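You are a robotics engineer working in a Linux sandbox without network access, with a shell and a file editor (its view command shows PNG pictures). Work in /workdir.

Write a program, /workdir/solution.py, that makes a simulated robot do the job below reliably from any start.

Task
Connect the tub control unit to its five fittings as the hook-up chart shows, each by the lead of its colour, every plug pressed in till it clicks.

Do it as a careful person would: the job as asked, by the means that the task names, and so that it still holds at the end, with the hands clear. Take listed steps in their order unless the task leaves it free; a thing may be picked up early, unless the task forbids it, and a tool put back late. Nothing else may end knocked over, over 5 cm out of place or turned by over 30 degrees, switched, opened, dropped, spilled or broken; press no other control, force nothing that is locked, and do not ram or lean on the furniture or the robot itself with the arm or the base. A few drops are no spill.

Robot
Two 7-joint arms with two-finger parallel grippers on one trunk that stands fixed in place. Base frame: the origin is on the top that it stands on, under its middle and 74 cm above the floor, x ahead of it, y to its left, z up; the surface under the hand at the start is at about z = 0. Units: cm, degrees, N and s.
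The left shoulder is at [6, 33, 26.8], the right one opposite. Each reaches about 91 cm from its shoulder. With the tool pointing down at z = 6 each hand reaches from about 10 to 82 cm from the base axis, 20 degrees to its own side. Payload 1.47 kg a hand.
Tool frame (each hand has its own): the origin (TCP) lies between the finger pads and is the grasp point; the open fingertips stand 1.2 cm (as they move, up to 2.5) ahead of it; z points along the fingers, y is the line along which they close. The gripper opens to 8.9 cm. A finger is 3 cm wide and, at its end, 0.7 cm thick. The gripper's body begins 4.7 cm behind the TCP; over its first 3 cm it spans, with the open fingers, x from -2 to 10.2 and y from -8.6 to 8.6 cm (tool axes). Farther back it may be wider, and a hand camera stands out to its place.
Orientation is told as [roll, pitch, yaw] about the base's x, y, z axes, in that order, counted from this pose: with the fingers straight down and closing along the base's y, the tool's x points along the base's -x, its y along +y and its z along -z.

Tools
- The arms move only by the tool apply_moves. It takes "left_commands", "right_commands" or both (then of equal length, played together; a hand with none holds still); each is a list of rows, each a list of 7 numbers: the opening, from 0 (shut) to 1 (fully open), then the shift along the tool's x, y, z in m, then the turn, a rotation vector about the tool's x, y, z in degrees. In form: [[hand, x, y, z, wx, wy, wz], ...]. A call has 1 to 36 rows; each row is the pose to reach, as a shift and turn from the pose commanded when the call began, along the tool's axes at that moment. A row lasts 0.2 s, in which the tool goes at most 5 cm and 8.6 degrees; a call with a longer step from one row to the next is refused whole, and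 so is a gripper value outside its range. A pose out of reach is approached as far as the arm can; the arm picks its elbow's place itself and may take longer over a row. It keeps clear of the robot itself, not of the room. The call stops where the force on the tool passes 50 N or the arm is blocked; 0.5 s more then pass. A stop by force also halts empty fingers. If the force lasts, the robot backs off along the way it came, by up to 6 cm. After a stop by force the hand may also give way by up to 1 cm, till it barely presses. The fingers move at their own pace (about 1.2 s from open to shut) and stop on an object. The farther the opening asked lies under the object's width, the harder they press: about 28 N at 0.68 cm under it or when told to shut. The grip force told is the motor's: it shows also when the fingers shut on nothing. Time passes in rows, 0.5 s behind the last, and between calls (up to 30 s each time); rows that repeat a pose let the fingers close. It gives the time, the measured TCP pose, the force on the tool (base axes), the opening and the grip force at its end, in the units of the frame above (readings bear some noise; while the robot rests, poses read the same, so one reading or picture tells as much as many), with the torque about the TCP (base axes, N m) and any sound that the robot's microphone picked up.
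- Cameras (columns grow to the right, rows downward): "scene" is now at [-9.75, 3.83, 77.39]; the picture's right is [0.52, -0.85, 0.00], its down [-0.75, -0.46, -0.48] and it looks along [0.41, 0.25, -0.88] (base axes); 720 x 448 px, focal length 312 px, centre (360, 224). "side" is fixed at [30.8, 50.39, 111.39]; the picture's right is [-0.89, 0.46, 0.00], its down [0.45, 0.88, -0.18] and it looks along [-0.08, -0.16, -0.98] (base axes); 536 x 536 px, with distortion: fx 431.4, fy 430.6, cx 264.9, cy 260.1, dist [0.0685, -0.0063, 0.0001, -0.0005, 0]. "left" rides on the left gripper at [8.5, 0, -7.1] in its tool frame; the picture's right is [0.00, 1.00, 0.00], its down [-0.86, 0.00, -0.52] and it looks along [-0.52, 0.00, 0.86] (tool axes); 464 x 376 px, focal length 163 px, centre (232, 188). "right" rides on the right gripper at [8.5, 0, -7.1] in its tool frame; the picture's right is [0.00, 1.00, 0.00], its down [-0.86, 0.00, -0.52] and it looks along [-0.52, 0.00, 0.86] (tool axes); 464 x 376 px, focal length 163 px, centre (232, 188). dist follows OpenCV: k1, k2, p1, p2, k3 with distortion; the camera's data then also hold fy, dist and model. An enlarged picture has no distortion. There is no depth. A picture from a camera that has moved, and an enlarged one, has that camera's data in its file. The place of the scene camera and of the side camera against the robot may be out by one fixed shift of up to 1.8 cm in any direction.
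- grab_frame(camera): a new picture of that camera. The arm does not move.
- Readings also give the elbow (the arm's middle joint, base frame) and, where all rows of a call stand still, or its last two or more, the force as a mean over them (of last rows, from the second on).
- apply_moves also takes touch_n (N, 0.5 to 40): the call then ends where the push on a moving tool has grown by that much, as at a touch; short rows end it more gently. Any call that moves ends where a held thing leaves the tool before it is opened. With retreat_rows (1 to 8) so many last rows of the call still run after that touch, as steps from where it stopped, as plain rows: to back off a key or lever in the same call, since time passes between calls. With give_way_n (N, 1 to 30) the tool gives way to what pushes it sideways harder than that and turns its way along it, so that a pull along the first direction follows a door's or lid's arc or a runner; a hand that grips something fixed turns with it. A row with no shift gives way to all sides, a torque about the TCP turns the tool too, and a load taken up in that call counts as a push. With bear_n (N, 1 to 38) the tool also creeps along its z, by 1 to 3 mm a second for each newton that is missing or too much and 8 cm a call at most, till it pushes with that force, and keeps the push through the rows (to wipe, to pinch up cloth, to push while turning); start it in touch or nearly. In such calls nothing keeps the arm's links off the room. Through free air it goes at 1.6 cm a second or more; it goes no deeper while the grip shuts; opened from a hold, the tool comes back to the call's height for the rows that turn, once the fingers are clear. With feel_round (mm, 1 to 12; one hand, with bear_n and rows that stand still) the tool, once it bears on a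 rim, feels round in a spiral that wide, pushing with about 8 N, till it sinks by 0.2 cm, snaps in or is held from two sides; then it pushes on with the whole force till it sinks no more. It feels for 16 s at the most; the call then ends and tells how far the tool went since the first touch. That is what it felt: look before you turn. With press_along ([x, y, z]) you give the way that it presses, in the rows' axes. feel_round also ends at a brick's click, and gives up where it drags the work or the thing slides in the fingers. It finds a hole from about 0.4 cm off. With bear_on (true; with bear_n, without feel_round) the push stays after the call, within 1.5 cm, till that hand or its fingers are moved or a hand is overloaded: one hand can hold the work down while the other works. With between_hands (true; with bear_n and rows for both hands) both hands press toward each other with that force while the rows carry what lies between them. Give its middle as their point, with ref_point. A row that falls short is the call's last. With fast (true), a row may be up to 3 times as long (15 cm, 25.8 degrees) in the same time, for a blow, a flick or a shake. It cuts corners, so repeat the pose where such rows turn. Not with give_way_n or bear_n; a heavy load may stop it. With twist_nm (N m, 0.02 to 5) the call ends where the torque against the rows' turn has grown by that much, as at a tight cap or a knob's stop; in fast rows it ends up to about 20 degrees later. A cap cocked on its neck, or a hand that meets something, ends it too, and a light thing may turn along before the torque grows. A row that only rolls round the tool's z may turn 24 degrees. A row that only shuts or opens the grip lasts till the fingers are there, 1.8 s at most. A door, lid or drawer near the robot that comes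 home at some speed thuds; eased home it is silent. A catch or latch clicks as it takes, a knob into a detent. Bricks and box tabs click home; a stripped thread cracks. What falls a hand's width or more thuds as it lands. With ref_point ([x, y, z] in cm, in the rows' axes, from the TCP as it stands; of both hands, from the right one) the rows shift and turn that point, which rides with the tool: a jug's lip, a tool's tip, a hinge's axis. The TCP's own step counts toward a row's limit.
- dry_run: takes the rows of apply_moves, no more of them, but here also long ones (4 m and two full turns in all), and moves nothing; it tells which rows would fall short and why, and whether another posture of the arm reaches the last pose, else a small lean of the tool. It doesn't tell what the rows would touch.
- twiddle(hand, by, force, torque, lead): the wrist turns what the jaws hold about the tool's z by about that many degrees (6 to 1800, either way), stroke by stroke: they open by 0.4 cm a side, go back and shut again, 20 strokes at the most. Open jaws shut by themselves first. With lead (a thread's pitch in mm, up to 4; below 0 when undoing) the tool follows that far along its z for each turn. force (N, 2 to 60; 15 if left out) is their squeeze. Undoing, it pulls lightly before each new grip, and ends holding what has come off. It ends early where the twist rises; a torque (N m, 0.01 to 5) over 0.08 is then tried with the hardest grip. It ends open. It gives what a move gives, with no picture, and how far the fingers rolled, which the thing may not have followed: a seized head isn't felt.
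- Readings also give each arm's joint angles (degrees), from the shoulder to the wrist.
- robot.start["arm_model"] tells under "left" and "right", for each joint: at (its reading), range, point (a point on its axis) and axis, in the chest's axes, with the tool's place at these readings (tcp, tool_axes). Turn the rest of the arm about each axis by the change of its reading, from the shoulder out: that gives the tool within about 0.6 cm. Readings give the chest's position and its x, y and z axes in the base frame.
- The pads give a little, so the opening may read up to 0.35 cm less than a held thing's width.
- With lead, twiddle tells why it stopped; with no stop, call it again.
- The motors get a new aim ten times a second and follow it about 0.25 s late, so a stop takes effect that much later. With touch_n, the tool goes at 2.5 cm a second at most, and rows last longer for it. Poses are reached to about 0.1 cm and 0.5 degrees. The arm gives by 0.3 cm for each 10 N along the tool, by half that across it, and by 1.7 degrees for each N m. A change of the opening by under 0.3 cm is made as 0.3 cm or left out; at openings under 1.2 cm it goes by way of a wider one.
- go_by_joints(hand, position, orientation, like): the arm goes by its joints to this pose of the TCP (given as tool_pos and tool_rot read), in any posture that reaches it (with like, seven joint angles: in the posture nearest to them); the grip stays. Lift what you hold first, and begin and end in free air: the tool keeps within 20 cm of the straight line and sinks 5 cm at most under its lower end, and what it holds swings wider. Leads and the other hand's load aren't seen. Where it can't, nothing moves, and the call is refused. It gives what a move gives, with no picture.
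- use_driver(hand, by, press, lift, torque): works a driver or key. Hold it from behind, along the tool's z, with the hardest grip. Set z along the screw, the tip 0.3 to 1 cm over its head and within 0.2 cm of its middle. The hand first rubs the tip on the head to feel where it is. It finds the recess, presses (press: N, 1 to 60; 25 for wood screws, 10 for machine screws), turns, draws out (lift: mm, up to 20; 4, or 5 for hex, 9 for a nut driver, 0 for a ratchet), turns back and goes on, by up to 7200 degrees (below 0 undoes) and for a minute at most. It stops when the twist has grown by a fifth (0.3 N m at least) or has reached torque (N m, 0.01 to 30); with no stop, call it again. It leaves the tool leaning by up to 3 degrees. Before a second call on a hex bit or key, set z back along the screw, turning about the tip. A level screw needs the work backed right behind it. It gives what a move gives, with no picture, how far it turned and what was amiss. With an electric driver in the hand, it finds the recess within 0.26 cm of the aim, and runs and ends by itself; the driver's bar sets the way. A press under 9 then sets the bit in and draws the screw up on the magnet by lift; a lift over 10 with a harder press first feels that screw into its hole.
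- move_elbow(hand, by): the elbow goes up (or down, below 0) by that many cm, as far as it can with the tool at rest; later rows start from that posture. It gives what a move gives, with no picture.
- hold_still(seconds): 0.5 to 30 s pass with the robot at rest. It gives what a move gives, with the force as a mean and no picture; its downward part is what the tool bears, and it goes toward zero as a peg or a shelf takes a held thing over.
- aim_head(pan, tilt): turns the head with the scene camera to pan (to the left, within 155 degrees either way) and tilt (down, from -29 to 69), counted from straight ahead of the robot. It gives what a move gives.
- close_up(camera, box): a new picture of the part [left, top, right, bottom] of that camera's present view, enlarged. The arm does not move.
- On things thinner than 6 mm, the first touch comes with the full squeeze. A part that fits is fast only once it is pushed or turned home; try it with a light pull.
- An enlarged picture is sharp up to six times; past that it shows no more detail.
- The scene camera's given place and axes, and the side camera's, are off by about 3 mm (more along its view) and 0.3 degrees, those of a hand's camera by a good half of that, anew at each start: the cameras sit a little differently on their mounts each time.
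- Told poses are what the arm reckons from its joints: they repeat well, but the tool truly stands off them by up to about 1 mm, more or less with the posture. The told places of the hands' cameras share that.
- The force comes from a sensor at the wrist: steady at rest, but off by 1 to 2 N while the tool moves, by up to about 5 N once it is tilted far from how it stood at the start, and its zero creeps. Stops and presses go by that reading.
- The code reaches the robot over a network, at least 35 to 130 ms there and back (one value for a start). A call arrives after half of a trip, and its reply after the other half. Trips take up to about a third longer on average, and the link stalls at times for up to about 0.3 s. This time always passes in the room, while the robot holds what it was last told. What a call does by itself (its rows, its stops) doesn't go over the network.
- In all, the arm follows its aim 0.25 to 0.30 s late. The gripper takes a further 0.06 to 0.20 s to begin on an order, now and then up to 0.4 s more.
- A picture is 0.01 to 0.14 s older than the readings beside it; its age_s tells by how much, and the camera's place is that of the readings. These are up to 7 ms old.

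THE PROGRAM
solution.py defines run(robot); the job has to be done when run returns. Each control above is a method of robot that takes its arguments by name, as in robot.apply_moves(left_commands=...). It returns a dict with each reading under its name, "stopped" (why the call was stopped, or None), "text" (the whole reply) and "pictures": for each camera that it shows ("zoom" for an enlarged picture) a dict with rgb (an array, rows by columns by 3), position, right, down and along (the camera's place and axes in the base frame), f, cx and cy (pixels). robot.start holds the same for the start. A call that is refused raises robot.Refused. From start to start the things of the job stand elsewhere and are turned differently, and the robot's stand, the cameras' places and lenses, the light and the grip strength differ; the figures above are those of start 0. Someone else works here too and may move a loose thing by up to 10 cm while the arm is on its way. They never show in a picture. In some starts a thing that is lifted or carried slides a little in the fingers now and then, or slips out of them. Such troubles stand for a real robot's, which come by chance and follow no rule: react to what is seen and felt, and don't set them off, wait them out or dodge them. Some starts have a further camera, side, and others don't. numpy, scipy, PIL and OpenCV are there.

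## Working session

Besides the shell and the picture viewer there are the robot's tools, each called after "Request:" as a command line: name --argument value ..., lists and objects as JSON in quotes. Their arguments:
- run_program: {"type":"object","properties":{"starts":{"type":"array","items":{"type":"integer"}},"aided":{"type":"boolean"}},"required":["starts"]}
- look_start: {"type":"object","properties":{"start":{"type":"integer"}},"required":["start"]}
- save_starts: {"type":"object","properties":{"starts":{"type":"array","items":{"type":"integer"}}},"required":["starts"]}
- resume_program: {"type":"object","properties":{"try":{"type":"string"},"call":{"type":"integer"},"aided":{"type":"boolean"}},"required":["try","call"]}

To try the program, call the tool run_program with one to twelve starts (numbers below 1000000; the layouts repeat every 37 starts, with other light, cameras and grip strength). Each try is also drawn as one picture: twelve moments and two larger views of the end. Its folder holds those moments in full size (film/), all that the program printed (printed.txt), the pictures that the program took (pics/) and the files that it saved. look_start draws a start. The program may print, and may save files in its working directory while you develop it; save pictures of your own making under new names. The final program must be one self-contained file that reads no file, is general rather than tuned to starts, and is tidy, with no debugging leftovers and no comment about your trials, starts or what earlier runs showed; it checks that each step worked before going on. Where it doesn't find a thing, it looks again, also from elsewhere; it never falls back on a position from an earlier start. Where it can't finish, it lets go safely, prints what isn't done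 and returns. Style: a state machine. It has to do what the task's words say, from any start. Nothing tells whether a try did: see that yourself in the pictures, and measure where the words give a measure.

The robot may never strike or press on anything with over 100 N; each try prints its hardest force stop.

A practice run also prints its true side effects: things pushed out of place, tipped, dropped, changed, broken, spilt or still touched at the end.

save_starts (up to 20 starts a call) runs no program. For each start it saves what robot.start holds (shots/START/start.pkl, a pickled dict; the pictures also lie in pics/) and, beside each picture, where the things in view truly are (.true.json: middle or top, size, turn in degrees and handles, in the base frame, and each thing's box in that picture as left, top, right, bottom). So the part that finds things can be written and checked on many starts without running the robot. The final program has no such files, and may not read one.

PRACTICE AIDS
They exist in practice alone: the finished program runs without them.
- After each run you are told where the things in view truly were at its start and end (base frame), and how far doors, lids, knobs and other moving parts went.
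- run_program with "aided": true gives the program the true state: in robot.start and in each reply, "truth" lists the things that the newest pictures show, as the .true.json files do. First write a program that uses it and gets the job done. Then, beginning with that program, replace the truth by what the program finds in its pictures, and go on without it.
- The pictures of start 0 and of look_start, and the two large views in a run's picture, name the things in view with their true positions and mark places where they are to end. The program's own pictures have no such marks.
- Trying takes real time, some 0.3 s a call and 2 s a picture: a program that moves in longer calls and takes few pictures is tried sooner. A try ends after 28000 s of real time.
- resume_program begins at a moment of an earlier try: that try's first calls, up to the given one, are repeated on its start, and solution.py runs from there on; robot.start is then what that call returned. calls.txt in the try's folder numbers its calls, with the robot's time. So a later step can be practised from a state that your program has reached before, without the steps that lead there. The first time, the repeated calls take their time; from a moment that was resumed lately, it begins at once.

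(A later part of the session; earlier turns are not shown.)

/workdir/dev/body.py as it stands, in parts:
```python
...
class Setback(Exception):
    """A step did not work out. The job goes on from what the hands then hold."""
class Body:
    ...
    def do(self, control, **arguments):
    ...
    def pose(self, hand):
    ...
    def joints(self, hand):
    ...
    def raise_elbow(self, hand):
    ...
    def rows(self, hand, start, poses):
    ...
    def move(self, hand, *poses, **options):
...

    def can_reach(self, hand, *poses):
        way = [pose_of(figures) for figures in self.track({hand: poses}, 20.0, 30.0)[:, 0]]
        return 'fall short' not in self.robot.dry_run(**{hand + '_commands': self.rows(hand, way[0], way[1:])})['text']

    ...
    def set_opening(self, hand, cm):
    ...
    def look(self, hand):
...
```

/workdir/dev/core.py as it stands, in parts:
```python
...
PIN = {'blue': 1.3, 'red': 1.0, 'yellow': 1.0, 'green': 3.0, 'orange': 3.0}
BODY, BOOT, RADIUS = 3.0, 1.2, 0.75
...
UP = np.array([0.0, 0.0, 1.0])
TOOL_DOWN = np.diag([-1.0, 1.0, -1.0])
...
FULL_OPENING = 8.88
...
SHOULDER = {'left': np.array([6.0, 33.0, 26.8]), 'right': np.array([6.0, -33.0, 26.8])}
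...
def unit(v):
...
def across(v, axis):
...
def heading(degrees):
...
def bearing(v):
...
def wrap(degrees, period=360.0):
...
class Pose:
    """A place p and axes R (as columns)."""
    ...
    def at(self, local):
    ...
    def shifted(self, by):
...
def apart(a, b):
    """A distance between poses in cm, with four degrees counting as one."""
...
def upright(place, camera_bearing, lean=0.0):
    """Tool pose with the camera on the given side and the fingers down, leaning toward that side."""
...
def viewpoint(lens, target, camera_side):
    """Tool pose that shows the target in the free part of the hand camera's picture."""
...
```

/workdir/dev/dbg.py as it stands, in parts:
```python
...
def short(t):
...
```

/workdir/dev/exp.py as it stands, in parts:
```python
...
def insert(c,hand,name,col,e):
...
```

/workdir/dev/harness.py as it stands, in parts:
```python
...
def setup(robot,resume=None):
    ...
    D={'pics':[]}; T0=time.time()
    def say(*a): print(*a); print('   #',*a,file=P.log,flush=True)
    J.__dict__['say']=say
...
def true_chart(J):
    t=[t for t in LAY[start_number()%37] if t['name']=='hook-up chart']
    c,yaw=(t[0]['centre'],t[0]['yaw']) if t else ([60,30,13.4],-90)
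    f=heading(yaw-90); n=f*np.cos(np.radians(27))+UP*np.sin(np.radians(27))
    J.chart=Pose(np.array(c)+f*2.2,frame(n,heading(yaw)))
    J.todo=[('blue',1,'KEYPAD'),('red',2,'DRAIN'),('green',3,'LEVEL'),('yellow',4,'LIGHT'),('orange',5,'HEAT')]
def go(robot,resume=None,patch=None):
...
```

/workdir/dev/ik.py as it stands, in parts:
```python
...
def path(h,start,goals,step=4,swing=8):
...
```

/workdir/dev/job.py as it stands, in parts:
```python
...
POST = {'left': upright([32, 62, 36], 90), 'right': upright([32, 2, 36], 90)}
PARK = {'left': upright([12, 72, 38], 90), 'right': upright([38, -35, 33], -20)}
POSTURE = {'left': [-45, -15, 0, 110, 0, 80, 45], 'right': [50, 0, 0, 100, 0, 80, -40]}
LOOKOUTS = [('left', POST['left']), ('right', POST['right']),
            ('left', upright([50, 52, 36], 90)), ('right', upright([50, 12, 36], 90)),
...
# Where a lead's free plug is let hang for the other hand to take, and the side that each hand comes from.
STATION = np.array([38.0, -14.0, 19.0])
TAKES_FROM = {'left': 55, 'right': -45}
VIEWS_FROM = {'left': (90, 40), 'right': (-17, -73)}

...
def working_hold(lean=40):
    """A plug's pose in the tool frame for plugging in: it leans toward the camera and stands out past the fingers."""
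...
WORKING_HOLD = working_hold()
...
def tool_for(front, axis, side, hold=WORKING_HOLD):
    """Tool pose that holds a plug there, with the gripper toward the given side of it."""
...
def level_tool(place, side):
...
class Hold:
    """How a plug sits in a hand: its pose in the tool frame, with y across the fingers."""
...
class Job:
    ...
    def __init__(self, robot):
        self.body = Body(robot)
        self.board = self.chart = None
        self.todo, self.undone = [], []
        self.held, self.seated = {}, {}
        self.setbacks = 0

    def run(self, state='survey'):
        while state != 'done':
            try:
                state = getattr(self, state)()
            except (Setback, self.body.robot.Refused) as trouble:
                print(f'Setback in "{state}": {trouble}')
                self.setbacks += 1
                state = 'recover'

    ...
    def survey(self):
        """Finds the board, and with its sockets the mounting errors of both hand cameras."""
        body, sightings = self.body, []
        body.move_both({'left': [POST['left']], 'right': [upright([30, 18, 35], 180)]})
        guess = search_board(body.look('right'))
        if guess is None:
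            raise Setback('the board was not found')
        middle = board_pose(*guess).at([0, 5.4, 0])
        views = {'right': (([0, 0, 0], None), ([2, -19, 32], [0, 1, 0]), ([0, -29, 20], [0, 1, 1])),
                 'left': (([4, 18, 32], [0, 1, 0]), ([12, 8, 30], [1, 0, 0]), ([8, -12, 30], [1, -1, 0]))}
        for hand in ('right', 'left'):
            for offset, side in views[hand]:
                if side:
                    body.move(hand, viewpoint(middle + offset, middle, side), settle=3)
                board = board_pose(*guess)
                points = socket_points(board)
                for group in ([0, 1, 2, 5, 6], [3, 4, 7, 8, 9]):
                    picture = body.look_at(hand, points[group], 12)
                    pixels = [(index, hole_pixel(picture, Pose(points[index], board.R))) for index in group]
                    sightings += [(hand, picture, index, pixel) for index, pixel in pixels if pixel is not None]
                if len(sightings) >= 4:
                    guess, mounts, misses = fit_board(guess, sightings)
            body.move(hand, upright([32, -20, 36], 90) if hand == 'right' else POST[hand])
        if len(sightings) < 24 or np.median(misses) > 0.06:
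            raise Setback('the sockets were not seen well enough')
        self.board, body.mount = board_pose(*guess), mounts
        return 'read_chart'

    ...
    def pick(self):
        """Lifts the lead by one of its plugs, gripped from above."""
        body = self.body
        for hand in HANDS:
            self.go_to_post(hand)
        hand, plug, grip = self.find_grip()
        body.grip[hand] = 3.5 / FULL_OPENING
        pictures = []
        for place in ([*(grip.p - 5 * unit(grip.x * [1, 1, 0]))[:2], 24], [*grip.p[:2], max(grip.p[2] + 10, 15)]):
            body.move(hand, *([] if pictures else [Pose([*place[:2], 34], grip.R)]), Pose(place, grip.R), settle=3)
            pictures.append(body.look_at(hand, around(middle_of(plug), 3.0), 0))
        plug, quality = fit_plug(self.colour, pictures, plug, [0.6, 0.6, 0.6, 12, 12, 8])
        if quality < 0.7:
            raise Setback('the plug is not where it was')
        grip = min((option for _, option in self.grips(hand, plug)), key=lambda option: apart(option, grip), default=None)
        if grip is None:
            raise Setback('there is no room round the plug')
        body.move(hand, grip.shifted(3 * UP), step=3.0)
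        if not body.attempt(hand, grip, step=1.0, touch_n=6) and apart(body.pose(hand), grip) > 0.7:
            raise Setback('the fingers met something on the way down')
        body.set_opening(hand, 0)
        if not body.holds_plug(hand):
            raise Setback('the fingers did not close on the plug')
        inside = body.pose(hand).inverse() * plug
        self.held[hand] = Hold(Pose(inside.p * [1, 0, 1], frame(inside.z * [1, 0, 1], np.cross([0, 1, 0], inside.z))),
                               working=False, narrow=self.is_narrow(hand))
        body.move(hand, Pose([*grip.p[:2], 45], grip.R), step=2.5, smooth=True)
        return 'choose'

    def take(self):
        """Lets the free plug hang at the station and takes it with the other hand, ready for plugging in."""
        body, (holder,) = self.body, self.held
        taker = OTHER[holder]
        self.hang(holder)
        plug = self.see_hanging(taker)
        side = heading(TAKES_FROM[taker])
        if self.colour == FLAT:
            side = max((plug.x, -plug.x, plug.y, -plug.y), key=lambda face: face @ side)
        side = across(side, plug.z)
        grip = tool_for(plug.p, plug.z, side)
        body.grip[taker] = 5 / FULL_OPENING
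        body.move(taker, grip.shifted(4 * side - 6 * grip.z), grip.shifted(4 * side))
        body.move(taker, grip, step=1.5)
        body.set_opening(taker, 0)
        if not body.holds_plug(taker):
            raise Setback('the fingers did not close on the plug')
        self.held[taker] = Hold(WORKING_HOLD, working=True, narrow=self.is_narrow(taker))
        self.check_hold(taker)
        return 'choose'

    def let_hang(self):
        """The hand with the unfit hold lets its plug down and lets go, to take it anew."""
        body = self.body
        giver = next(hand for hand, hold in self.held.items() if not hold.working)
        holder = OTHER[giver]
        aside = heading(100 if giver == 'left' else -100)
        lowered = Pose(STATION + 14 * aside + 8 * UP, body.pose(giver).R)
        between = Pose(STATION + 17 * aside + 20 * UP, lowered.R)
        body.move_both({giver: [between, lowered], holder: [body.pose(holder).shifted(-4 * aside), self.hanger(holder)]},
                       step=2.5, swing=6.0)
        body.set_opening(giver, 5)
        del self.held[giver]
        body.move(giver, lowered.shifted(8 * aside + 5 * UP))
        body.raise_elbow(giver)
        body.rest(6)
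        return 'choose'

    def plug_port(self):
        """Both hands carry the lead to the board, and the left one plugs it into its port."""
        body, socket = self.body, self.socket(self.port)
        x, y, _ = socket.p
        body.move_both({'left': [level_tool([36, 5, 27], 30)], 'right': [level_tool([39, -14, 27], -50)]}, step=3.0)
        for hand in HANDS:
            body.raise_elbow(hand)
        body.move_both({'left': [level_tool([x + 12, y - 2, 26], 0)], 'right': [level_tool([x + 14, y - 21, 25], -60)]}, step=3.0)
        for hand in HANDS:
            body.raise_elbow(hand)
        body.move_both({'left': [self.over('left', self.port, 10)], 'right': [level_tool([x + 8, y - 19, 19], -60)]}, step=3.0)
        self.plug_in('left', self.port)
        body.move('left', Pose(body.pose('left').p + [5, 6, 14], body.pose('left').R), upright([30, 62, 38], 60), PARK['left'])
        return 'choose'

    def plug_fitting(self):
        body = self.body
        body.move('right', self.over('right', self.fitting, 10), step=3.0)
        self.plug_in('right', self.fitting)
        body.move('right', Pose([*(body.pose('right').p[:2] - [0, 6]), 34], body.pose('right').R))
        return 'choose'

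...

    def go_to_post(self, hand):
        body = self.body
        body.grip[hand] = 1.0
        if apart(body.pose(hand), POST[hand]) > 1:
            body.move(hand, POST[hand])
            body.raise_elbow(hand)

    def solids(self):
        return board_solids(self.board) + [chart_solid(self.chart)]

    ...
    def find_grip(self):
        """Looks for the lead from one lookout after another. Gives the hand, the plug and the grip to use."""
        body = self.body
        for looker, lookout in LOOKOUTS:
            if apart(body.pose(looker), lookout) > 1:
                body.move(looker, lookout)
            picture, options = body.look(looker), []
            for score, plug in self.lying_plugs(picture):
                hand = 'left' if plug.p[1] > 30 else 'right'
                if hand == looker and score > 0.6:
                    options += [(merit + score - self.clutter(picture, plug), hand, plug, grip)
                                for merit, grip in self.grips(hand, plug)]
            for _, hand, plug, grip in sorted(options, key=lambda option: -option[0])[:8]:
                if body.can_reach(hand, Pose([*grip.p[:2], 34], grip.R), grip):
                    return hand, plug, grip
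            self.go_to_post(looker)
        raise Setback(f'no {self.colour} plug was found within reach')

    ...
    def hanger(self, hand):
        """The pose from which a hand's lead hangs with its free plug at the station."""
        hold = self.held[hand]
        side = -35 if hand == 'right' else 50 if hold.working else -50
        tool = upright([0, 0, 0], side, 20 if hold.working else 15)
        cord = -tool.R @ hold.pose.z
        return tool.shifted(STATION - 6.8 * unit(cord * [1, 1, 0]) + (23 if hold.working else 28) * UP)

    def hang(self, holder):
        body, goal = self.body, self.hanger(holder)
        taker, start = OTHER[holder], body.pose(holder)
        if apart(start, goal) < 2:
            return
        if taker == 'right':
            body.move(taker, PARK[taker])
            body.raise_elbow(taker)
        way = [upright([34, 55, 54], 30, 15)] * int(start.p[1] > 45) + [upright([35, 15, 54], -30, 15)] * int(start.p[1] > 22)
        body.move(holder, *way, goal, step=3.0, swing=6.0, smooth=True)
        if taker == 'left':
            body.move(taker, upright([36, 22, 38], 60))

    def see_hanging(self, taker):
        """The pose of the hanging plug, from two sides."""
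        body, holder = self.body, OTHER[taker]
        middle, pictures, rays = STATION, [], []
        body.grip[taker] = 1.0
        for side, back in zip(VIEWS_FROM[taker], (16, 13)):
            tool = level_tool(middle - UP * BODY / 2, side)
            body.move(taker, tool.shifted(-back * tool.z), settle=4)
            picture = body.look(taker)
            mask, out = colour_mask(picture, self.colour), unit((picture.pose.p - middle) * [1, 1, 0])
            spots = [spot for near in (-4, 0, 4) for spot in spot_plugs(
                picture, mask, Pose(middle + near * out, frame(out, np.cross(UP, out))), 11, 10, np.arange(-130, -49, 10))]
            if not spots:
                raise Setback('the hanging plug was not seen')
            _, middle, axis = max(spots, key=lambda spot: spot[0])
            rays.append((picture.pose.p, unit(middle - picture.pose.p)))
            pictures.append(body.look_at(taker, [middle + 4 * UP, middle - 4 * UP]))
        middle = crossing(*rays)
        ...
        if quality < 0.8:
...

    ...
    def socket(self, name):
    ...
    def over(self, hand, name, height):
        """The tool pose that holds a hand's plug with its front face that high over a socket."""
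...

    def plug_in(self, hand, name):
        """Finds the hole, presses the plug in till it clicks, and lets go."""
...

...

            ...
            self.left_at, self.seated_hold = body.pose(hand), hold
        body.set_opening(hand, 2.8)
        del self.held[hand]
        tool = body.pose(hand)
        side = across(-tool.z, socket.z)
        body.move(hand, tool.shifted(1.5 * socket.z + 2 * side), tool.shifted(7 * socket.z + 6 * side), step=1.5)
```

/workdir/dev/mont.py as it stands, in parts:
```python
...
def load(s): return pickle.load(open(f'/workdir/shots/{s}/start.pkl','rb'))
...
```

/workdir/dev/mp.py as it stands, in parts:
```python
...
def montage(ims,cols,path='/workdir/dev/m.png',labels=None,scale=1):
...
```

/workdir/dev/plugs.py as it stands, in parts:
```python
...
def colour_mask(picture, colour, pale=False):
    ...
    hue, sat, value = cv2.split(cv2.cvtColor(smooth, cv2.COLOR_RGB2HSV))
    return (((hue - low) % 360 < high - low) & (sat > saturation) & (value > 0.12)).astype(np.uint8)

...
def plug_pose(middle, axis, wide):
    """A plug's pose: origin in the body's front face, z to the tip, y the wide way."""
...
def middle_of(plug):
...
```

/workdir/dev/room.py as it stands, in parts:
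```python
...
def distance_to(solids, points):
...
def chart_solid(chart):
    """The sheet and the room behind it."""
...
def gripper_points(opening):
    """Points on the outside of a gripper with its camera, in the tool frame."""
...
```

View /workdir/dev/m.png

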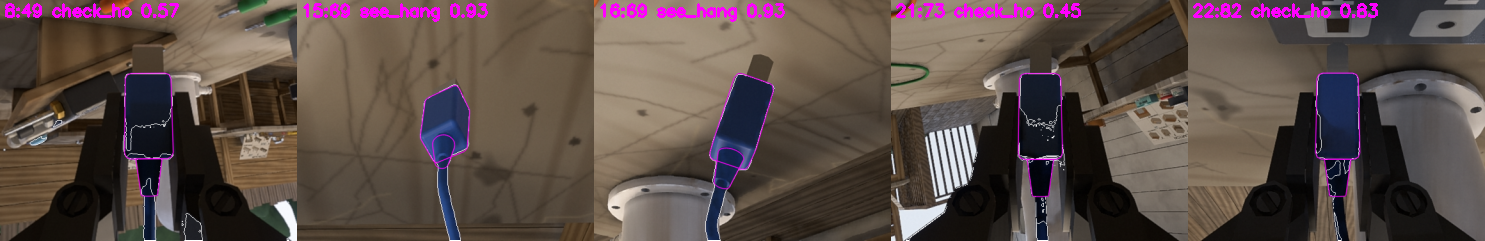

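```bash
cd /workdir; grep -A3 "plug_fitting" runs/024_start0/log.txt | head -3 | cut -c1-200; grep "r n" runs/024_start0/log.txt | tail -12 | cut -c1-220; grep "r n" runs/024_start2/log.txt | tail -5 | cut -c1-220; ls runs/024_start0/ck; sed -i "s/def say(\*a): print(\*a); /def say(*a): /" dev/harness.py
cat > solution.py <<'E'
import sys
sys.path.insert(0,'/workdir/dev')
from harness import *
def run(robot):
    J,P,D,state=setup(robot,'/workdir/runs/024_start0/ck/93.pkl'); b=J.body
    def test(tag):
        S=J.socket('KEYPAD'); out=[]
        for lean in (40,44):
          for e in (0,8):
            H=working_hold(lean)
            way=[b.pose('right'),tool_for(S.at([10,0,5]),-UP,S.R@heading(e),H)]+[tool_for(S.at([0,0,h]),-S.z,S.R@heading(e),H) for h in (0,2.2,4,6,8)]
            t=robot.dry_run(right_commands=b.rows('right',way[0],way[1:]))['text']
            out.append('%d/%d %s'%(lean,e,short(t)))
        print(tag,b.joints('left').round(),b.joints('right').round(),out)
    test('as is')
    for by in (-6,-6):
        b.do('move_elbow',hand='right',by=by); test('r elbow %d'%by)
    b.raise_elbow('right')
    for p,s in (([-15,70,38],120),([-30,50,38],150),([32,62,36],90),([10,90,25],90)):
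        b.move('left',upright(p,s)); test(p)
E
```

```text
   # [93 t178 r529] plug_fitting blue
94 apply_moves t180.1 | r n10 p[25.65, 33.01, 22.17] F[-0.3, -0.1, -0.1] w1.68 q[71, 22, 2, 108, 0, 9, 149] right hand out of reach, approached as far as the arm can: row 7 (row 7: the arm would meet 
   # SETBACK a pose was out of reach
46 apply_moves t85.1 | r n12 p[43.28, -17.06, 17.23] F[0.0, 0.2, -0.4] w5.00 q[0, 14, 7, 113, 27, 86, 31] 
47 apply_moves t86.8 | r n5 p[40.01, -14.82, 17.33] F[-0.2, 0.2, -0.1] w5.00 q[2, 9, 9, 120, 30, 83, 32] 
48 apply_moves t88.7 | r n2 p[40.02, -14.83, 17.32] F[0.0, 0.0, -0.1] w1.68 q[2, 9, 9, 120, 30, 83, 32] 
50 apply_moves t93.3 | l n19 p[35.55, -0.06, 27.06] F[0.0, -0.2, -0.1] w1.68 q[-22, -37, 58, 130, 40, 62, -32] | r n19 p[43.51, -17.84, 42.09] F[-0.2, -0.1, 0.2] w1.68 q[3, -22, 22, 110, -9, 81, 60] 
74 apply_moves t140.8 | l n12 p[36.45, 5.26, 30.32] F[-0.8, 0.2, -0.2] w1.48 q[-19, 3, 44, 106, 30, 96, 52] | r n12 p[39.42, -14.41, 30.38] F[-0.1, -0.0, -0.2] w1.68 q[2, -6, 6, 116, 34, 94, 53] 
76 move_elbow t142.7 | r n0 p[39.42, -14.42, 30.39] F[0.0, 0.0, -0.2] w1.68 q[2, -6, 6, 116, 34, 94, 53] 
77 apply_moves t145.9 | l n13 p[33.22, 36.77, 29.3] F[-0.4, 0.3, -0.7] w1.48 q[-31, -6, 25, 114, -2, 112, -7] | r n13 p[34.81, 17.34, 28.41] F[0.1, 0.3, -0.3] w1.68 q[23, 11, 27, 105, 40, 57, 89] 
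79 move_elbow t147.8 | r n0 p[34.82, 17.31, 28.42] F[-0.1, -0.3, -0.2] w1.68 q[23, 11, 27, 105, 40, 57, 89] 
80 apply_moves t150.5 | l n10 p[15.44, 38.85, 17.85] F[-0.8, 0.1, -0.8] w1.48 q[-32, -70, 9, 170, 2, 94, -30] | r n10 p[28.87, 19.24, 22.42] F[-0.1, 0.1, -0.3] w1.68 q[27, 11, 30, 116, 45, 45, 87] 
94 apply_moves t180.1 | r n10 p[25.65, 33.01, 22.17] F[-0.3, -0.1, -0.1] w1.68 q[71, 22, 2, 108, 0, 9, 149] right hand out of reach, approached as far as the arm can: row 7 (row 7: the arm would meet the other arm; short
95 apply_moves t180.9 | r n4 p[25.69, 32.98, 22.18] F[-0.1, -0.2, -0.2] w1.68 q[71, 22, 2, 108, 0, 9, 149] right hand out of reach, approached as far as the arm can: row 1 (row 1: the arm would meet the other arm; short 
96 apply_moves t181.8 | r n4 p[25.69, 32.98, 22.17] F[-0.1, -0.1, -0.2] w1.68 q[71, 22, 2, 108, 0, 9, 149] right hand out of reach, approached as far as the arm can: row 1 (row 1: the arm would meet the other arm; short 
79 move_elbow t144.4 | r n0 p[34.79, 17.29, 28.38] F[0.2, -0.1, 0.4] w1.73 q[3, 14, 50, 106, 32, 54, 94] 
80 apply_moves t147.1 | l n10 p[15.37, 38.82, 17.82] F[-0.5, 0.0, -0.4] w1.51 q[-21, -70, 1, 170, -4, 94, -21] | r n10 p[28.91, 19.34, 22.33] F[0.1, -0.0, 0.1] w1.73 q[7, 15, 53, 116, 37, 41, 91] 
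96 apply_moves t173.2 | r n10 p[25.3, 34.66, 22.12] F[0.8, 0.0, 0.0] w1.67 q[75, 24, -2, 105, -16, 8, 166] right hand out of reach, approached as far as the arm can: row 8 (row 8: the arm would meet the other arm; short 
97 apply_moves t174.0 | r n4 p[25.27, 34.78, 22.17] F[0.8, 0.1, 0.0] w1.67 q[75, 25, -1, 105, -16, 8, 166] right hand out of reach, approached as far as the arm can: row 1 (row 1: the arm would meet the other arm; short 
98 apply_moves t174.8 | r n4 p[25.27, 34.77, 22.16] F[0.7, 0.1, 0.0] w1.67 q[74, 25, -1, 105, -16, 8, 166] right hand out of reach, approached as far as the arm can: row 1 (row 1: the arm would meet the other arm; short 
0.pkl
23.pkl
35.pkl
49.pkl
54.pkl
62.pkl
63.pkl
73.pkl
93.pkl
94.pkl
95.pkl
96.pkl
```

Request:
resume_program --try "024_start0" --call 93

```text
start 0: the program ran to its end; ended at 199 s after 35 calls; force stops 0; side effects: ctl blue lead a is still touched; picture: runs/025_start0/film.png
truly, at the start (base frame, cm): red lead middle [47.4, 72.2, 0.3]; red plug middle [41.7, 63.5, 0.7], turned 166.0 degrees; red plug middle [48.2, 61.8, 0.7], turned 166.0 degrees; blue lead middle [33.0, 69.2, 0.3]; blue plug middle [30.0, 59.0, 0.8], turned -178.0 degrees; blue plug middle [36.8, 59.3, 0.8], turned -178.0 degrees; yellow lead middle [15.7, 67.5, 0.3]; yellow plug middle [8.6, 59.8, 0.7], turned 156.0 degrees; yellow plug middle [14.8, 57.1, 0.7], turned 156.0 degrees; green lead middle [16.9, -4.7, 0.3]; green plug middle [10.9, 5.1, 0.8], turned 14.0 degrees; green plug middle [17.5, 6.8, 0.8], turned 14.0 degrees; orange lead middle [42.8, -7.1, 0.3]; orange plug middle [40.3, 4.0, 0.8], turned -4.0 degrees; orange plug middle [47.1, 3.5, 0.8], turned -4.0 degrees; hook-up chart middle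 [60.0, 30.8, 13.4], turned -97.0 degrees
truly, at the end (base frame, cm): red lead middle [47.4, 72.2, 0.3]; red plug middle [41.7, 63.5, 0.7], turned 166.0 degrees; red plug middle [48.2, 61.8, 0.7], turned 166.0 degrees; blue lead middle [21.2, 28.8, 18.6]; blue plug middle [28.6, 19.8, 20.4], turned -150.0 degrees; blue plug middle [19.9, 38.7, 6.7], turned 0.0 degrees; yellow lead middle [15.7, 67.5, 0.3]; yellow plug middle [8.6, 59.8, 0.7], turned 156.0 degrees; yellow plug middle [14.8, 57.1, 0.7], turned 156.0 degrees; green lead middle [16.9, -4.7, 0.3]; green plug middle [10.9, 5.1, 0.8], turned 14.0 degrees; green plug middle [17.5, 6.8, 0.8], turned 14.0 degrees; orange lead middle [42.8, -7.1, 0.3]; orange plug middle [40.3, 4.0, 0.8], turned -4.0 degrees; orange plug middle [47.1, 3.5, 0.8], turned -4.0 degrees; hook-up chart middle [60.0, 30.8, 13.4], turned -97.0 degrees
as is [-68. -16. -11. 108.  -3.  88.  11.] [ 27.  11.  30. 116.  45.  45.  87.] ['40/0 3456:oth0/0ln', '40/8 56:oth2/0ln', '44/0 456:oth1/0ln', '44/8 56:oth0/0ln']
r elbow -6 [-68. -16. -11. 108.  -3.  88.  11.] [-16.  40.  83. 118.  -9.  34. 123.] ['40/0 456:oth2/0ln', '40/8 56:oth1/0ln', '44/0 456:oth0/0ln', '44/8 6:oth2/0ln']
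r elbow -6 [-68. -16. -11. 108.  -3.  88.  11.] [-17.  56.  88. 117. -34.  40. 140.] ['40/0 456:oth2/0ln', '40/8 56:oth1/0ln', '44/0 456:oth0/0ln', '44/8 6:oth2/0ln']
[-15, 70, 38] [-81. -12. -33. 102.  -6.  88.   6.] [ 10.  14.  49. 116.  39.  42.  90.] ['40/0 456:oth1/0ln', '40/8 56:oth1/0ln', '44/0 56:oth2/0ln', '44/8 6:oth2/0ln']
[-30, 50, 38] [-98. -23. -45. 107. -16.  90.  10.] [ 10.  14.  49. 116.  39.  42.  90.] ['40/0 56:oth2/0ln', '40/8 6:oth2/0ln', '44/0 56:oth1/0ln', '44/8 6:oth2/0ln']
[32, 62, 36] [-73. -18.  21. 112.   6.  85.  36.] [ 10.  14.  49. 116.  39.  42.  90.] ['40/0 456:oth2/0ln', '40/8 56:oth1/0ln', '44/0 456:oth0/0ln', '44/8 56:oth0/0ln']
[10, 90, 25] [-90.  19.   5.  88.  -2.  72.   5.] [ 10.  14.  49. 116.  39.  42.  90.] ['40/0 456:oth0/0ln', '40/8 56:oth1/0ln', '44/0 56:oth1/0ln', '44/8 6:oth2/0ln']
```

```bash
cd /workdir; python3 - <<'E'
s=open('dev/plugs.py').read()
s=s.replace("& (value > 0.12))","& (value * sat > (0.018 if pale else 0.04)))")
open('dev/plugs.py','w').write(s)

s=open('dev/body.py').read()
s=s.replace('''    def can_reach(''','''    def assume(self, hand, pose, posture):
        """Goes to a pose in free air by the joints, so that the arm's posture doesn't drift over time."""
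        turned = Rotation.from_matrix(pose.R @ TOOL_DOWN.T).as_euler('xyz', degrees=True)
        try:
            self.do('go_by_joints', hand=hand, position=pose.p.tolist(), orientation=turned.tolist(), like=posture)
        except self.robot.Refused:
            self.move(hand, pose)

    def can_reach(''')
open('dev/body.py','w').write(s)

s=open('dev/job.py').read()
s=s.replace('''PARK = {'left': upright([12, 72, 38], 90), 'right': upright([38, -35, 33], -20)}
POSTURE = {'left': [-45, -15, 0, 110, 0, 80, 45], 'right': [50, 0, 0, 100, 0, 80, -40]}
''','''PARK = {'left': upright([0, 76, 36], 90), 'right': upright([38, -35, 36], -20)}
''')
s=s.replace('''STATION = np.array([38.0, -14.0, 19.0])
''','''STATIONS = [np.array([x, y, 16.5]) for x, y in ((38, -14), (36, -16), (35, -19), (34, -22))]
''')
s=s.replace("VIEWS_FROM = {'left': (90, 40)","VIEWS_FROM = {'left': (95, 42)")
s=s.replace("STATION +","self.station +").replace("STATION -","self.station -").replace("= STATION, [], []","= self.station, [], []")
s=s.replace("(23 if hold.working else 28)","(29 if hold.working else 31)")
s=s.replace('''        if apart(body.pose(hand), POST[hand]) > 1:
            body.move(hand, POST[hand])
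            body.raise_elbow(hand)
''','''        self.go_to(hand, POST[hand])
''')
s=s.replace('''    def go_to_post(self, hand):
        body = self.body
        body.grip[hand] = 1.0
        self.go_to(hand, POST[hand])
''','''    def go_to(self, hand, pose):
        """Takes an empty hand to an upright pose high up, with its elbow over its line from the shoulder."""
        body, out = self.body, bearing(pose.p - SHOULDER[hand])
        if apart(body.pose(hand), pose) > 1:
            sign = 1 if hand == 'right' else -1
            body.assume(hand, pose, [sign * out, -15, 0, 110, 0, 85, -sign * wrap(bearing(pose.x) - out)])
        if body.grip[hand] < 1:
            body.set_opening(hand, FULL_OPENING)
''')
s=s.replace("self.go_to_post(hand)","self.go_to(hand, POST[hand])").replace("self.go_to_post(looker)","self.go_to(looker, POST[looker])")
s=s.replace('''            if apart(body.pose(looker), lookout) > 1:
                body.move(looker, lookout)
''','''            self.go_to(looker, lookout)
''')
s=s.replace('''            body.move(taker, PARK[taker])
            body.raise_elbow(taker)
''','''            self.go_to(taker, PARK[taker])
''')
s=s.replace('''        for place in ([*(grip.p - 5 * unit(grip.x * [1, 1, 0]))[:2], 24], [*grip.p[:2], max(grip.p[2] + 10, 15)]):''',
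'''        aside = min((grip.y, -grip.y), key=lambda way: abs(grip.p[0] + 8 * way[0] - 30))
        for place in ([*(grip.p + 8 * aside)[:2], 25], [*grip.p[:2], max(grip.p[2] + 10, 15)]):''')
s=s.replace('''            raise Setback('the plug is not where it was')
''','''            raise Setback('the plug is not where it was')
        if middle_of(plug)[2] < RADIUS + 0.15:
            plug = plug_pose(middle_of(plug) * [1, 1, 0] + RADIUS * UP, plug.z * [1, 1, 0], plug.y * [1, 1, abs(plug.y[2]) > 0.7])
''')
s=s.replace('''        grip = tool_for(plug.p, plug.z, side)
''','''        hold = working_hold(44 if taker == 'right' and self.fitting == 'KEYPAD' else 40)
        grip = tool_for(plug.p, plug.z, side, hold)
''').replace("Hold(WORKING_HOLD, working=True","Hold(hold, working=True")
s=s.replace('''{'left': [self.over('left', self.port, 10)]''','''{'left': [self.above('left', self.port)]''')
s=s.replace('''        body.move('left', Pose(body.pose('left').p + [5, 6, 14], body.pose('left').R), upright([30, 62, 38], 60), PARK['left'])
''','''        body.move('left', upright([30, 58, 38], 60))
        self.go_to('left', PARK['left'])
''')
s=s.replace('''        body.move('right', self.over('right', self.fitting, 10), step=3.0)
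        self.plug_in('right', self.fitting)
        body.move('right', Pose([*(body.pose('right').p[:2] - [0, 6]), 34], body.pose('right').R))
''','''        body.move('right', self.above('right', self.fitting), step=3.0)
        self.plug_in('right', self.fitting)
        body.move('right', upright([36, 8, 37], -10))
''')
s=s.replace('''    def plug_in(self, hand, name):''','''    def above(self, hand, name):
        """The tool pose from which a plug comes down to a socket; still upright, it keeps the wrist off the shoulder."""
        hold, socket = self.held[hand].pose, self.socket(name)
        side = (self.over(hand, name, 0) * hold).x
        return tool_for(socket.p + (PIN[self.colour] + 7) * UP, -UP, side, hold)

    def plug_in(self, hand, name):''')
s=s.replace('''        body.set_opening(hand, 2.8)
        del self.held[hand]
        tool = body.pose(hand)
        side = across(-tool.z, socket.z)
        body.move(hand, tool.shifted(1.5 * socket.z + 2 * side), tool.shifted(7 * socket.z + 6 * side), step=1.5)
''','''        body.set_opening(hand, 2.8)
        tool, high = body.pose(hand), self.above(hand, name)
        del self.held[hand]
        side = across(-tool.z, socket.z)
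        body.move(hand, tool.shifted(1.0 * socket.z + 2 * side), tool.shifted(3.5 * socket.z + 5 * side), step=1.5)
        body.move(hand, Pose([*(high.p + 6 * side)[:2], 32], high.R))
''')
s=s.replace('''    def solids(self):''','''    def free_station(self):
        """The first station round which the left hand has room beside the chart."""
        points = gripper_points(FULL_OPENING)

        def room(station):
            tools = [level_tool(station + [2, 2, -4], side) for side in VIEWS_FROM['left']]
            return min(distance_to([chart_solid(self.chart)], tool.shifted(-back * tool.z).at(points)).min()
                       for tool in tools for back in (0, 7, 14))
        return next((station for station in STATIONS if room(station) > 2), STATIONS[-1])

    def solids(self):''')
s=s.replace("self.board = self.chart = None","self.board = self.chart = self.station = None")
s=s.replace("            body.move(hand, upright([32, -20, 36], 90) if hand == 'right' else POST[hand])\n","            if hand == 'right':\n                body.move(hand, upright([32, -20, 36], 90))\n")
open('dev/job.py','w').write(s)
s=open('dev/harness.py').read()
s=s.replace("    J.todo=[(","    J.station=J.free_station()\n    J.todo=[(")
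open('dev/harness.py','w').write(s)
E
cat > solution.py <<'E'
import sys
sys.path.insert(0,'/workdir/dev')
from harness import *
def patch(J,P,D):
    def read_chart():
        b=J.body
        b.move('left',viewpoint([35,33,55],[60,30,18],[1,0,0])); D['chart']=b.look('left')
        true_chart(J); return 'choose'
    J.read_chart=read_chart
def run(robot): go(robot,None,patch)
E
python3 - <<'E'
import sys,pickle
sys.path.insert(0,'/workdir/dev')
import harness
from harness import *
from mp import montage
class X(Job):
    def __init__(s): pass
out=[]
for n in range(37):
    harness.start_number=lambda:n
    J=X(); true_chart(J); out.append(J.station[1])
print(out)
montage([pickle.load(open('runs/024_start%d/D.pkl'%s,'rb'))['chart'].rgb for s in range(4)],4,scale=0.8)
E
```

```text
[np.float64(-14.0), np.float64(-22.0), np.float64(-16.0), np.float64(-14.0), np.float64(-19.0), np.float64(-14.0), np.float64(-16.0), np.float64(-14.0), np.float64(-14.0), np.float64(-19.0), np.float64(-14.0), np.float64(-14.0), np.float64(-14.0), np.float64(-14.0), np.float64(-14.0), np.float64(-14.0), np.float64(-14.0), np.float64(-14.0), np.float64(-14.0), np.float64(-14.0), np.float64(-14.0), np.float64(-14.0), np.float64(-14.0), np.float64(-14.0), np.float64(-14.0), np.float64(-16.0), np.float64(-14.0), np.float64(-14.0), np.float64(-14.0), np.float64(-14.0), np.float64(-14.0), np.float64(-14.0), np.float64(-14.0), np.float64(-14.0), np.float64(-22.0), np.float64(-14.0), np.float64(-14.0)]
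```

View /workdir/dev/m.png

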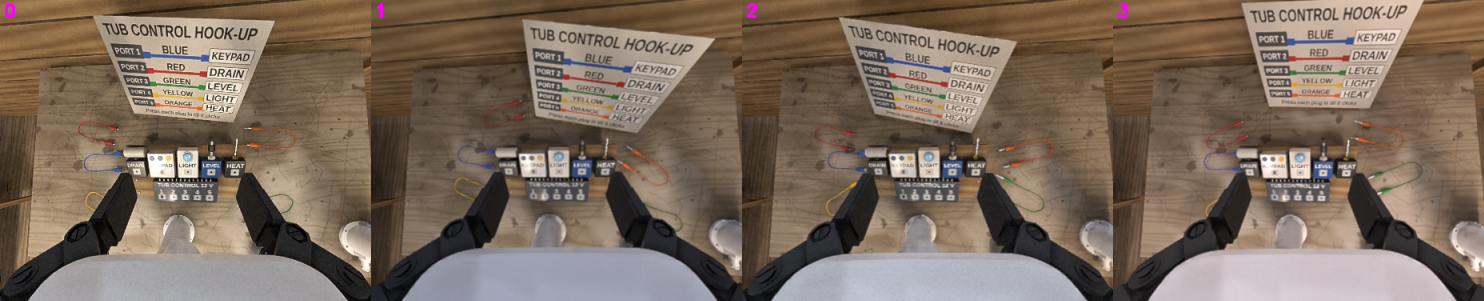

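```bash
cd /workdir; sed -i 's/\[60,30,18\]/[60,30,23]/' solution.py; sed -i "s/        print(f'Setback in/        print(f'Setback in/" dev/job.py
```

```text
(no output)
```

Request:
run_program --starts '[0,1,2,4,5,6]' --aided true

```text
start 0: the program ran to its end; ended at 428 s after 228 calls; force stops 1, the hardest at 50 N; side effects: ctl red lead b is still touched; picture: runs/026_start0/film.png
truly, at the start (base frame, cm): red lead middle [47.4, 72.2, 0.3]; red plug middle [41.7, 63.5, 0.7], turned 166.0 degrees; red plug middle [48.2, 61.8, 0.7], turned 166.0 degrees; blue lead middle [33.0, 69.2, 0.3]; blue plug middle [30.0, 59.0, 0.8], turned -178.0 degrees; blue plug middle [36.8, 59.3, 0.8], turned -178.0 degrees; yellow lead middle [15.7, 67.5, 0.3]; yellow plug middle [8.6, 59.8, 0.7], turned 156.0 degrees; yellow plug middle [14.8, 57.1, 0.7], turned 156.0 degrees; green lead middle [16.9, -4.7, 0.3]; green plug middle [10.9, 5.1, 0.8], turned 14.0 degrees; green plug middle [17.5, 6.8, 0.8], turned 14.0 degrees; orange lead middle [42.8, -7.1, 0.3]; orange plug middle [40.3, 4.0, 0.8], turned -4.0 degrees; orange plug middle [47.1, 3.5, 0.8], turned -4.0 degrees; hook-up chart middle [60.0, 30.8, 13.4], turned -97.0 degrees
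truly, at the end (base frame, cm): red lead middle [23.2, 41.5, 16.8]; red plug middle [19.9, 34.4, 7.0], turned -53.0 degrees; red plug middle [30.2, 45.1, 19.6], turned -165.0 degrees; blue lead middle [24.6, 42.6, 14.4]; blue plug middle [20.0, 38.8, 6.7], turned 0.0 degrees; blue plug middle [29.8, 37.8, 11.3], turned 180.0 degrees; yellow lead middle [15.7, 67.5, 0.3]; yellow plug middle [8.6, 59.8, 0.7], turned 156.0 degrees; yellow plug middle [14.8, 57.1, 0.7], turned 156.0 degrees; green lead middle [16.9, -4.7, 0.3]; green plug middle [10.9, 5.1, 0.8], turned 14.0 degrees; green plug middle [17.5, 6.8, 0.8], turned 14.0 degrees; orange lead middle [42.8, -7.1, 0.3]; orange plug middle [40.3, 4.0, 0.8], turned -4.0 degrees; orange plug middle [47.1, 3.5, 0.8], turned -4.0 degrees; hook-up chart middle [60.0, 30.8, 13.4], turned -97.0 degrees
Setback in "take": the hanging plug was not seen well enough
Setback in "plug_port": the plug did not click
Setback in "plug_fitting": a pose was out of reach
Setback in "plug_fitting": a pose was out of reach
Setback in "plug_fitting": a pose was out of reach
END n 228 t 428.4 seated [1, 'KEYPAD', 2]

start 1: the program ran to its end; ended at 360 s after 195 calls; force stops 0; side effects: ctl red lead a is still touched; picture: runs/026_start1/film.png
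truly, at the start (base frame, cm): red lead middle [53.5, 56.7, 0.3]; red plug middle [52.9, 46.3, 0.7], turned -165.0 degrees; red plug middle [59.4, 48.1, 0.7], turned -165.0 degrees; blue lead middle [36.5, 68.8, 0.3]; blue plug middle [31.3, 59.6, 0.8], turned 169.0 degrees; blue plug middle [37.9, 58.3, 0.8], turned 169.0 degrees; yellow lead middle [21.9, 69.4, 0.3]; yellow plug middle [15.4, 61.2, 0.7], turned 161.0 degrees; yellow plug middle [21.8, 58.9, 0.7], turned 161.0 degrees; green lead middle [10.7, -11.1, 0.3]; green plug middle [10.8, 0.3, 0.8], turned -18.0 degrees; green plug middle [17.3, -1.8, 0.8], turned -18.0 degrees; orange lead middle [29.1, -7.7, 0.3]; orange plug middle [32.3, 3.3, 0.8], turned -34.0 degrees; orange plug middle [38.0, -0.5, 0.8], turned -34.0 degrees; hook-up chart middle [56.9, 17.0, 13.4], turned -101.0 degrees
truly, at the end (base frame, cm): red lead middle [20.8, 40.8, 19.3]; red plug middle [30.1, 45.1, 19.4], turned -140.0 degrees; red plug middle [19.9, 34.4, 7.0], turned -47.0 degrees; blue lead middle [24.6, 42.6, 14.5]; blue plug middle [20.0, 38.8, 6.7], turned 0.0 degrees; blue plug middle [29.8, 37.8, 11.2], turned 180.0 degrees; yellow lead middle [21.9, 69.4, 0.3]; yellow plug middle [15.4, 61.2, 0.7], turned 161.0 degrees; yellow plug middle [21.8, 58.9, 0.7], turned 161.0 degrees; green lead middle [10.7, -11.1, 0.3]; green plug middle [10.8, 0.3, 0.8], turned -18.0 degrees; green plug middle [17.3, -1.8, 0.8], turned -18.0 degrees; orange lead middle [29.1, -7.7, 0.3]; orange plug middle [32.3, 3.3, 0.8], turned -34.0 degrees; orange plug middle [38.0, -0.5, 0.8], turned -34.0 degrees; hook-up chart middle [56.9, 17.0, 13.4], turned -101.0 degrees
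Setback in "take": the hanging plug was not seen well enough
Setback in "plug_fitting": a pose was out of reach
Setback in "take": the hanging plug was not seen well enough
Setback in "plug_fitting": a pose was out of reach
Setback in "plug_fitting": a pose was out of reach
Setback in "plug_fitting": a pose was out of reach
END n 195 t 360.3 seated [1, 'KEYPAD', 2]

start 2: the program ran to its end; ended at 343 s after 190 calls; force stops 0; side effects: ctl red lead b is still touched; picture: runs/026_start2/film.png
truly, at the start (base frame, cm): red lead middle [45.5, 74.7, 0.3]; red plug middle [39.7, 66.0, 0.7], turned 165.0 degrees; red plug middle [46.2, 64.3, 0.7], turned 165.0 degrees; blue lead middle [34.2, 68.3, 0.3]; blue plug middle [30.2, 58.4, 0.8], turned 177.0 degrees; blue plug middle [37.0, 58.0, 0.8], turned 177.0 degrees; yellow lead middle [15.8, 68.0, 0.3]; yellow plug middle [18.4, 57.8, 0.7], turned -147.0 degrees; yellow plug middle [24.1, 61.5, 0.7], turned -147.0 degrees; green lead middle [19.0, -8.5, 0.3]; green plug middle [20.8, 2.8, 0.8], turned -27.0 degrees; green plug middle [26.9, -0.3, 0.8], turned -27.0 degrees; orange lead middle [38.5, -13.1, 0.3]; orange plug middle [32.4, -3.4, 0.8], turned 15.0 degrees; orange plug middle [38.9, -1.6, 0.8], turned 15.0 degrees; hook-up chart middle [57.8, 30.8, 13.4], turned -103.0 degrees
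truly, at the end (base frame, cm): red lead middle [23.8, 41.7, 17.1]; red plug middle [19.8, 34.4, 6.9], turned -37.0 degrees; red plug middle [30.2, 45.1, 19.5], turned -170.0 degrees; blue lead middle [24.5, 42.6, 14.3]; blue plug middle [20.0, 38.8, 6.7], turned 0.0 degrees; blue plug middle [29.8, 37.8, 11.3], turned -180.0 degrees; yellow lead middle [15.8, 68.0, 0.3]; yellow plug middle [18.4, 57.8, 0.7], turned -147.0 degrees; yellow plug middle [24.1, 61.5, 0.7], turned -147.0 degrees; green lead middle [19.0, -8.5, 0.3]; green plug middle [20.8, 2.8, 0.8], turned -27.0 degrees; green plug middle [26.9, -0.3, 0.8], turned -27.0 degrees; orange lead middle [38.5, -13.1, 0.3]; orange plug middle [32.4, -3.4, 0.8], turned 15.0 degrees; orange plug middle [38.9, -1.6, 0.8], turned 15.0 degrees; hook-up chart middle [57.8, 30.8, 13.4], turned -103.0 degrees
Setback in "take": the hanging plug was not seen well enough
Setback in "plug_fitting": a pose was out of reach
Setback in "plug_fitting": a pose was out of reach
Setback in "plug_fitting": a pose was out of reach
Setback in "plug_fitting": a pose was out of reach
END n 190 t 343.4 seated [1, 'KEYPAD', 2]

start 4: the program ran to its end; ended at 262 s after 152 calls; force stops 0; side effects: ctl blue lead a is still touched; ctl blue lead b is still touched; picture: runs/026_start4/film.png
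truly, at the start (base frame, cm): red lead middle [53.9, 68.5, 0.3]; red plug middle [49.0, 59.2, 0.7], turned 170.0 degrees; red plug middle [55.7, 58.1, 0.7], turned 170.0 degrees; blue lead middle [32.0, 66.5, 0.3]; blue plug middle [29.9, 56.1, 0.8], turned -173.0 degrees; blue plug middle [36.7, 56.9, 0.8], turned -173.0 degrees; yellow lead middle [8.9, 68.0, 0.3]; yellow plug middle [17.0, 61.4, 0.7], turned -148.0 degrees; green lead middle [16.5, -7.0, 0.3]; green plug middle [18.4, 4.3, 0.8], turned -27.0 degrees; green plug middle [24.4, 1.2, 0.8], turned -27.0 degrees; orange lead middle [33.9, -11.3, 0.3]; orange plug middle [31.5, -0.2, 0.8], turned -5.0 degrees; orange plug middle [38.2, -0.7, 0.8], turned -5.0 degrees; hook-up chart middle [55.2, 27.0, 13.4], turned -95.0 degrees
truly, at the end (base frame, cm): red lead middle [53.9, 68.5, 0.3]; red plug middle [49.0, 59.2, 0.7], turned 170.0 degrees; red plug middle [55.7, 58.1, 0.7], turned 170.0 degrees; blue lead middle [19.6, 28.5, 20.3]; blue plug middle [28.4, 19.8, 20.1], turned -150.0 degrees; blue plug middle [17.1, 38.9, 10.4], turned 0.0 degrees; yellow lead middle [8.9, 68.0, 0.3]; yellow plug middle [17.0, 61.4, 0.7], turned -148.0 degrees; green lead middle [16.5, -7.0, 0.3]; green plug middle [18.4, 4.3, 0.8], turned -27.0 degrees; green plug middle [24.4, 1.2, 0.8], turned -27.0 degrees; orange lead middle [33.9, -11.3, 0.3]; orange plug middle [31.5, -0.2, 0.8], turned -5.0 degrees; orange plug middle [38.2, -0.7, 0.8], turned -5.0 degrees; hook-up chart middle [55.2, 27.0, 13.4], turned -95.0 degrees
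Setback in "plug_port": the plug did not click
Setback in "plug_port": the plug did not click
Setback in "plug_port": the plug did not click
Setback in "plug_port": the plug did not click
END n 152 t 262.1 seated []

start 5: the program ran to its end; ended at 364 s after 203 calls; force stops 0; side effects: ctl red lead b is still touched; picture: runs/026_start5/film.png
truly, at the start (base frame, cm): red lead middle [45.6, 69.7, 0.3]; red plug middle [41.6, 60.0, 0.7], turned 176.0 degrees; red plug middle [48.4, 59.6, 0.7], turned 176.0 degrees; blue lead middle [33.6, 71.6, 0.3]; blue plug middle [31.0, 61.3, 0.8], turned -176.0 degrees; blue plug middle [37.7, 61.9, 0.8], turned -176.0 degrees; yellow lead middle [17.8, 68.8, 0.3]; yellow plug middle [9.0, 63.0, 0.7], turned 142.0 degrees; yellow plug middle [14.4, 58.8, 0.7], turned 142.0 degrees; green lead middle [30.1, -10.5, 0.3]; green plug middle [20.8, -3.8, 0.8], turned 37.0 degrees; green plug middle [26.2, 0.3, 0.8], turned 37.0 degrees; orange lead middle [40.0, -11.1, 0.3]; orange plug middle [37.8, 0.1, 0.8], turned -6.0 degrees; orange plug middle [44.5, -0.6, 0.8], turned -6.0 degrees; hook-up chart middle [53.9, 32.8, 13.4], turned -91.0 degrees
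truly, at the end (base frame, cm): red lead middle [24.1, 41.3, 17.0]; red plug middle [19.9, 34.4, 6.9], turned -42.0 degrees; red plug middle [30.3, 44.9, 19.5], turned -167.0 degrees; blue lead middle [24.6, 42.7, 14.2]; blue plug middle [20.0, 38.8, 6.7], turned 0.0 degrees; blue plug middle [29.8, 37.8, 11.2], turned -180.0 degrees; yellow lead middle [17.8, 68.8, 0.3]; yellow plug middle [9.0, 63.0, 0.7], turned 142.0 degrees; yellow plug middle [14.4, 58.8, 0.7], turned 142.0 degrees; green lead middle [30.1, -10.5, 0.3]; green plug middle [20.8, -3.8, 0.8], turned 37.0 degrees; green plug middle [26.2, 0.3, 0.8], turned 37.0 degrees; orange lead middle [40.0, -11.1, 0.3]; orange plug middle [37.8, 0.1, 0.8], turned -6.0 degrees; orange plug middle [44.5, -0.6, 0.8], turned -6.0 degrees; hook-up chart middle [53.9, 32.8, 13.4], turned -91.0 degrees
Setback in "take": the fingers did not close on the plug
Setback in "take": the hanging plug was not seen well enough
Setback in "take": the hanging plug was not seen well enough
Setback in "plug_fitting": a pose was out of reach
Setback in "plug_fitting": a pose was out of reach
Setback in "plug_fitting": a pose was out of reach
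END n 203 t 363.6 seated [1, 'KEYPAD', 2]

start 6: the program ran to its end; ended at 446 s after 252 calls; force stops 0; side effects: ctl red lead a is still touched; ctl red lead b is still touched; ctl red lead is still touched; picture: runs/026_start6/film.png
truly, at the start (base frame, cm): red lead middle [46.1, 72.5, 0.3]; red plug middle [40.9, 63.4, 0.7], turned 169.0 degrees; red plug middle [47.5, 62.1, 0.7], turned 169.0 degrees; blue lead middle [33.6, 66.0, 0.3]; blue plug middle [30.9, 55.8, 0.8], turned -176.0 degrees; blue plug middle [37.7, 56.2, 0.8], turned -176.0 degrees; yellow lead middle [21.3, 67.6, 0.3]; yellow plug middle [15.9, 58.6, 0.7], turned 168.0 degrees; yellow plug middle [22.6, 57.2, 0.7], turned 168.0 degrees; green lead middle [20.4, -9.3, 0.3]; green plug middle [11.0, -2.7, 0.8], turned 38.0 degrees; green plug middle [16.4, 1.4, 0.8], turned 38.0 degrees; orange lead middle [32.6, -12.0, 0.3]; orange plug middle [32.9, -0.6, 0.8], turned -19.0 degrees; orange plug middle [39.3, -2.8, 0.8], turned -19.0 degrees; hook-up chart middle [60.2, 28.8, 13.4], turned -108.0 degrees
truly, at the end (base frame, cm): red lead middle [20.5, 24.4, 20.6]; red plug middle [28.6, 15.5, 20.5], turned -140.0 degrees; red plug middle [19.7, 33.7, 10.8], turned -40.0 degrees; blue lead middle [20.9, 34.0, 11.7]; blue plug middle [29.7, 37.8, 11.2], turned -180.0 degrees; blue plug middle [19.9, 38.8, 6.7], turned 0.0 degrees; yellow lead middle [21.3, 67.6, 0.3]; yellow plug middle [15.9, 58.6, 0.7], turned 168.0 degrees; yellow plug middle [22.6, 57.2, 0.7], turned 168.0 degrees; green lead middle [20.4, -9.3, 0.3]; green plug middle [11.0, -2.7, 0.8], turned 38.0 degrees; green plug middle [16.4, 1.4, 0.8], turned 38.0 degrees; orange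 lead middle [32.6, -12.0, 0.3]; orange plug middle [32.9, -0.6, 0.8], turned -19.0 degrees; orange plug middle [39.3, -2.8, 0.8], turned -19.0 degrees; hook-up chart middle [60.2, 28.8, 13.4], turned -108.0 degrees
Setback in "take": the hanging plug was not seen well enough
Setback in "plug_port": the plug did not click
Setback in "plug_port": the plug did not click
Setback in "plug_port": the plug did not click
Setback in "plug_port": the plug did not click
END n 252 t 446.4 seated [1, 'KEYPAD']
```

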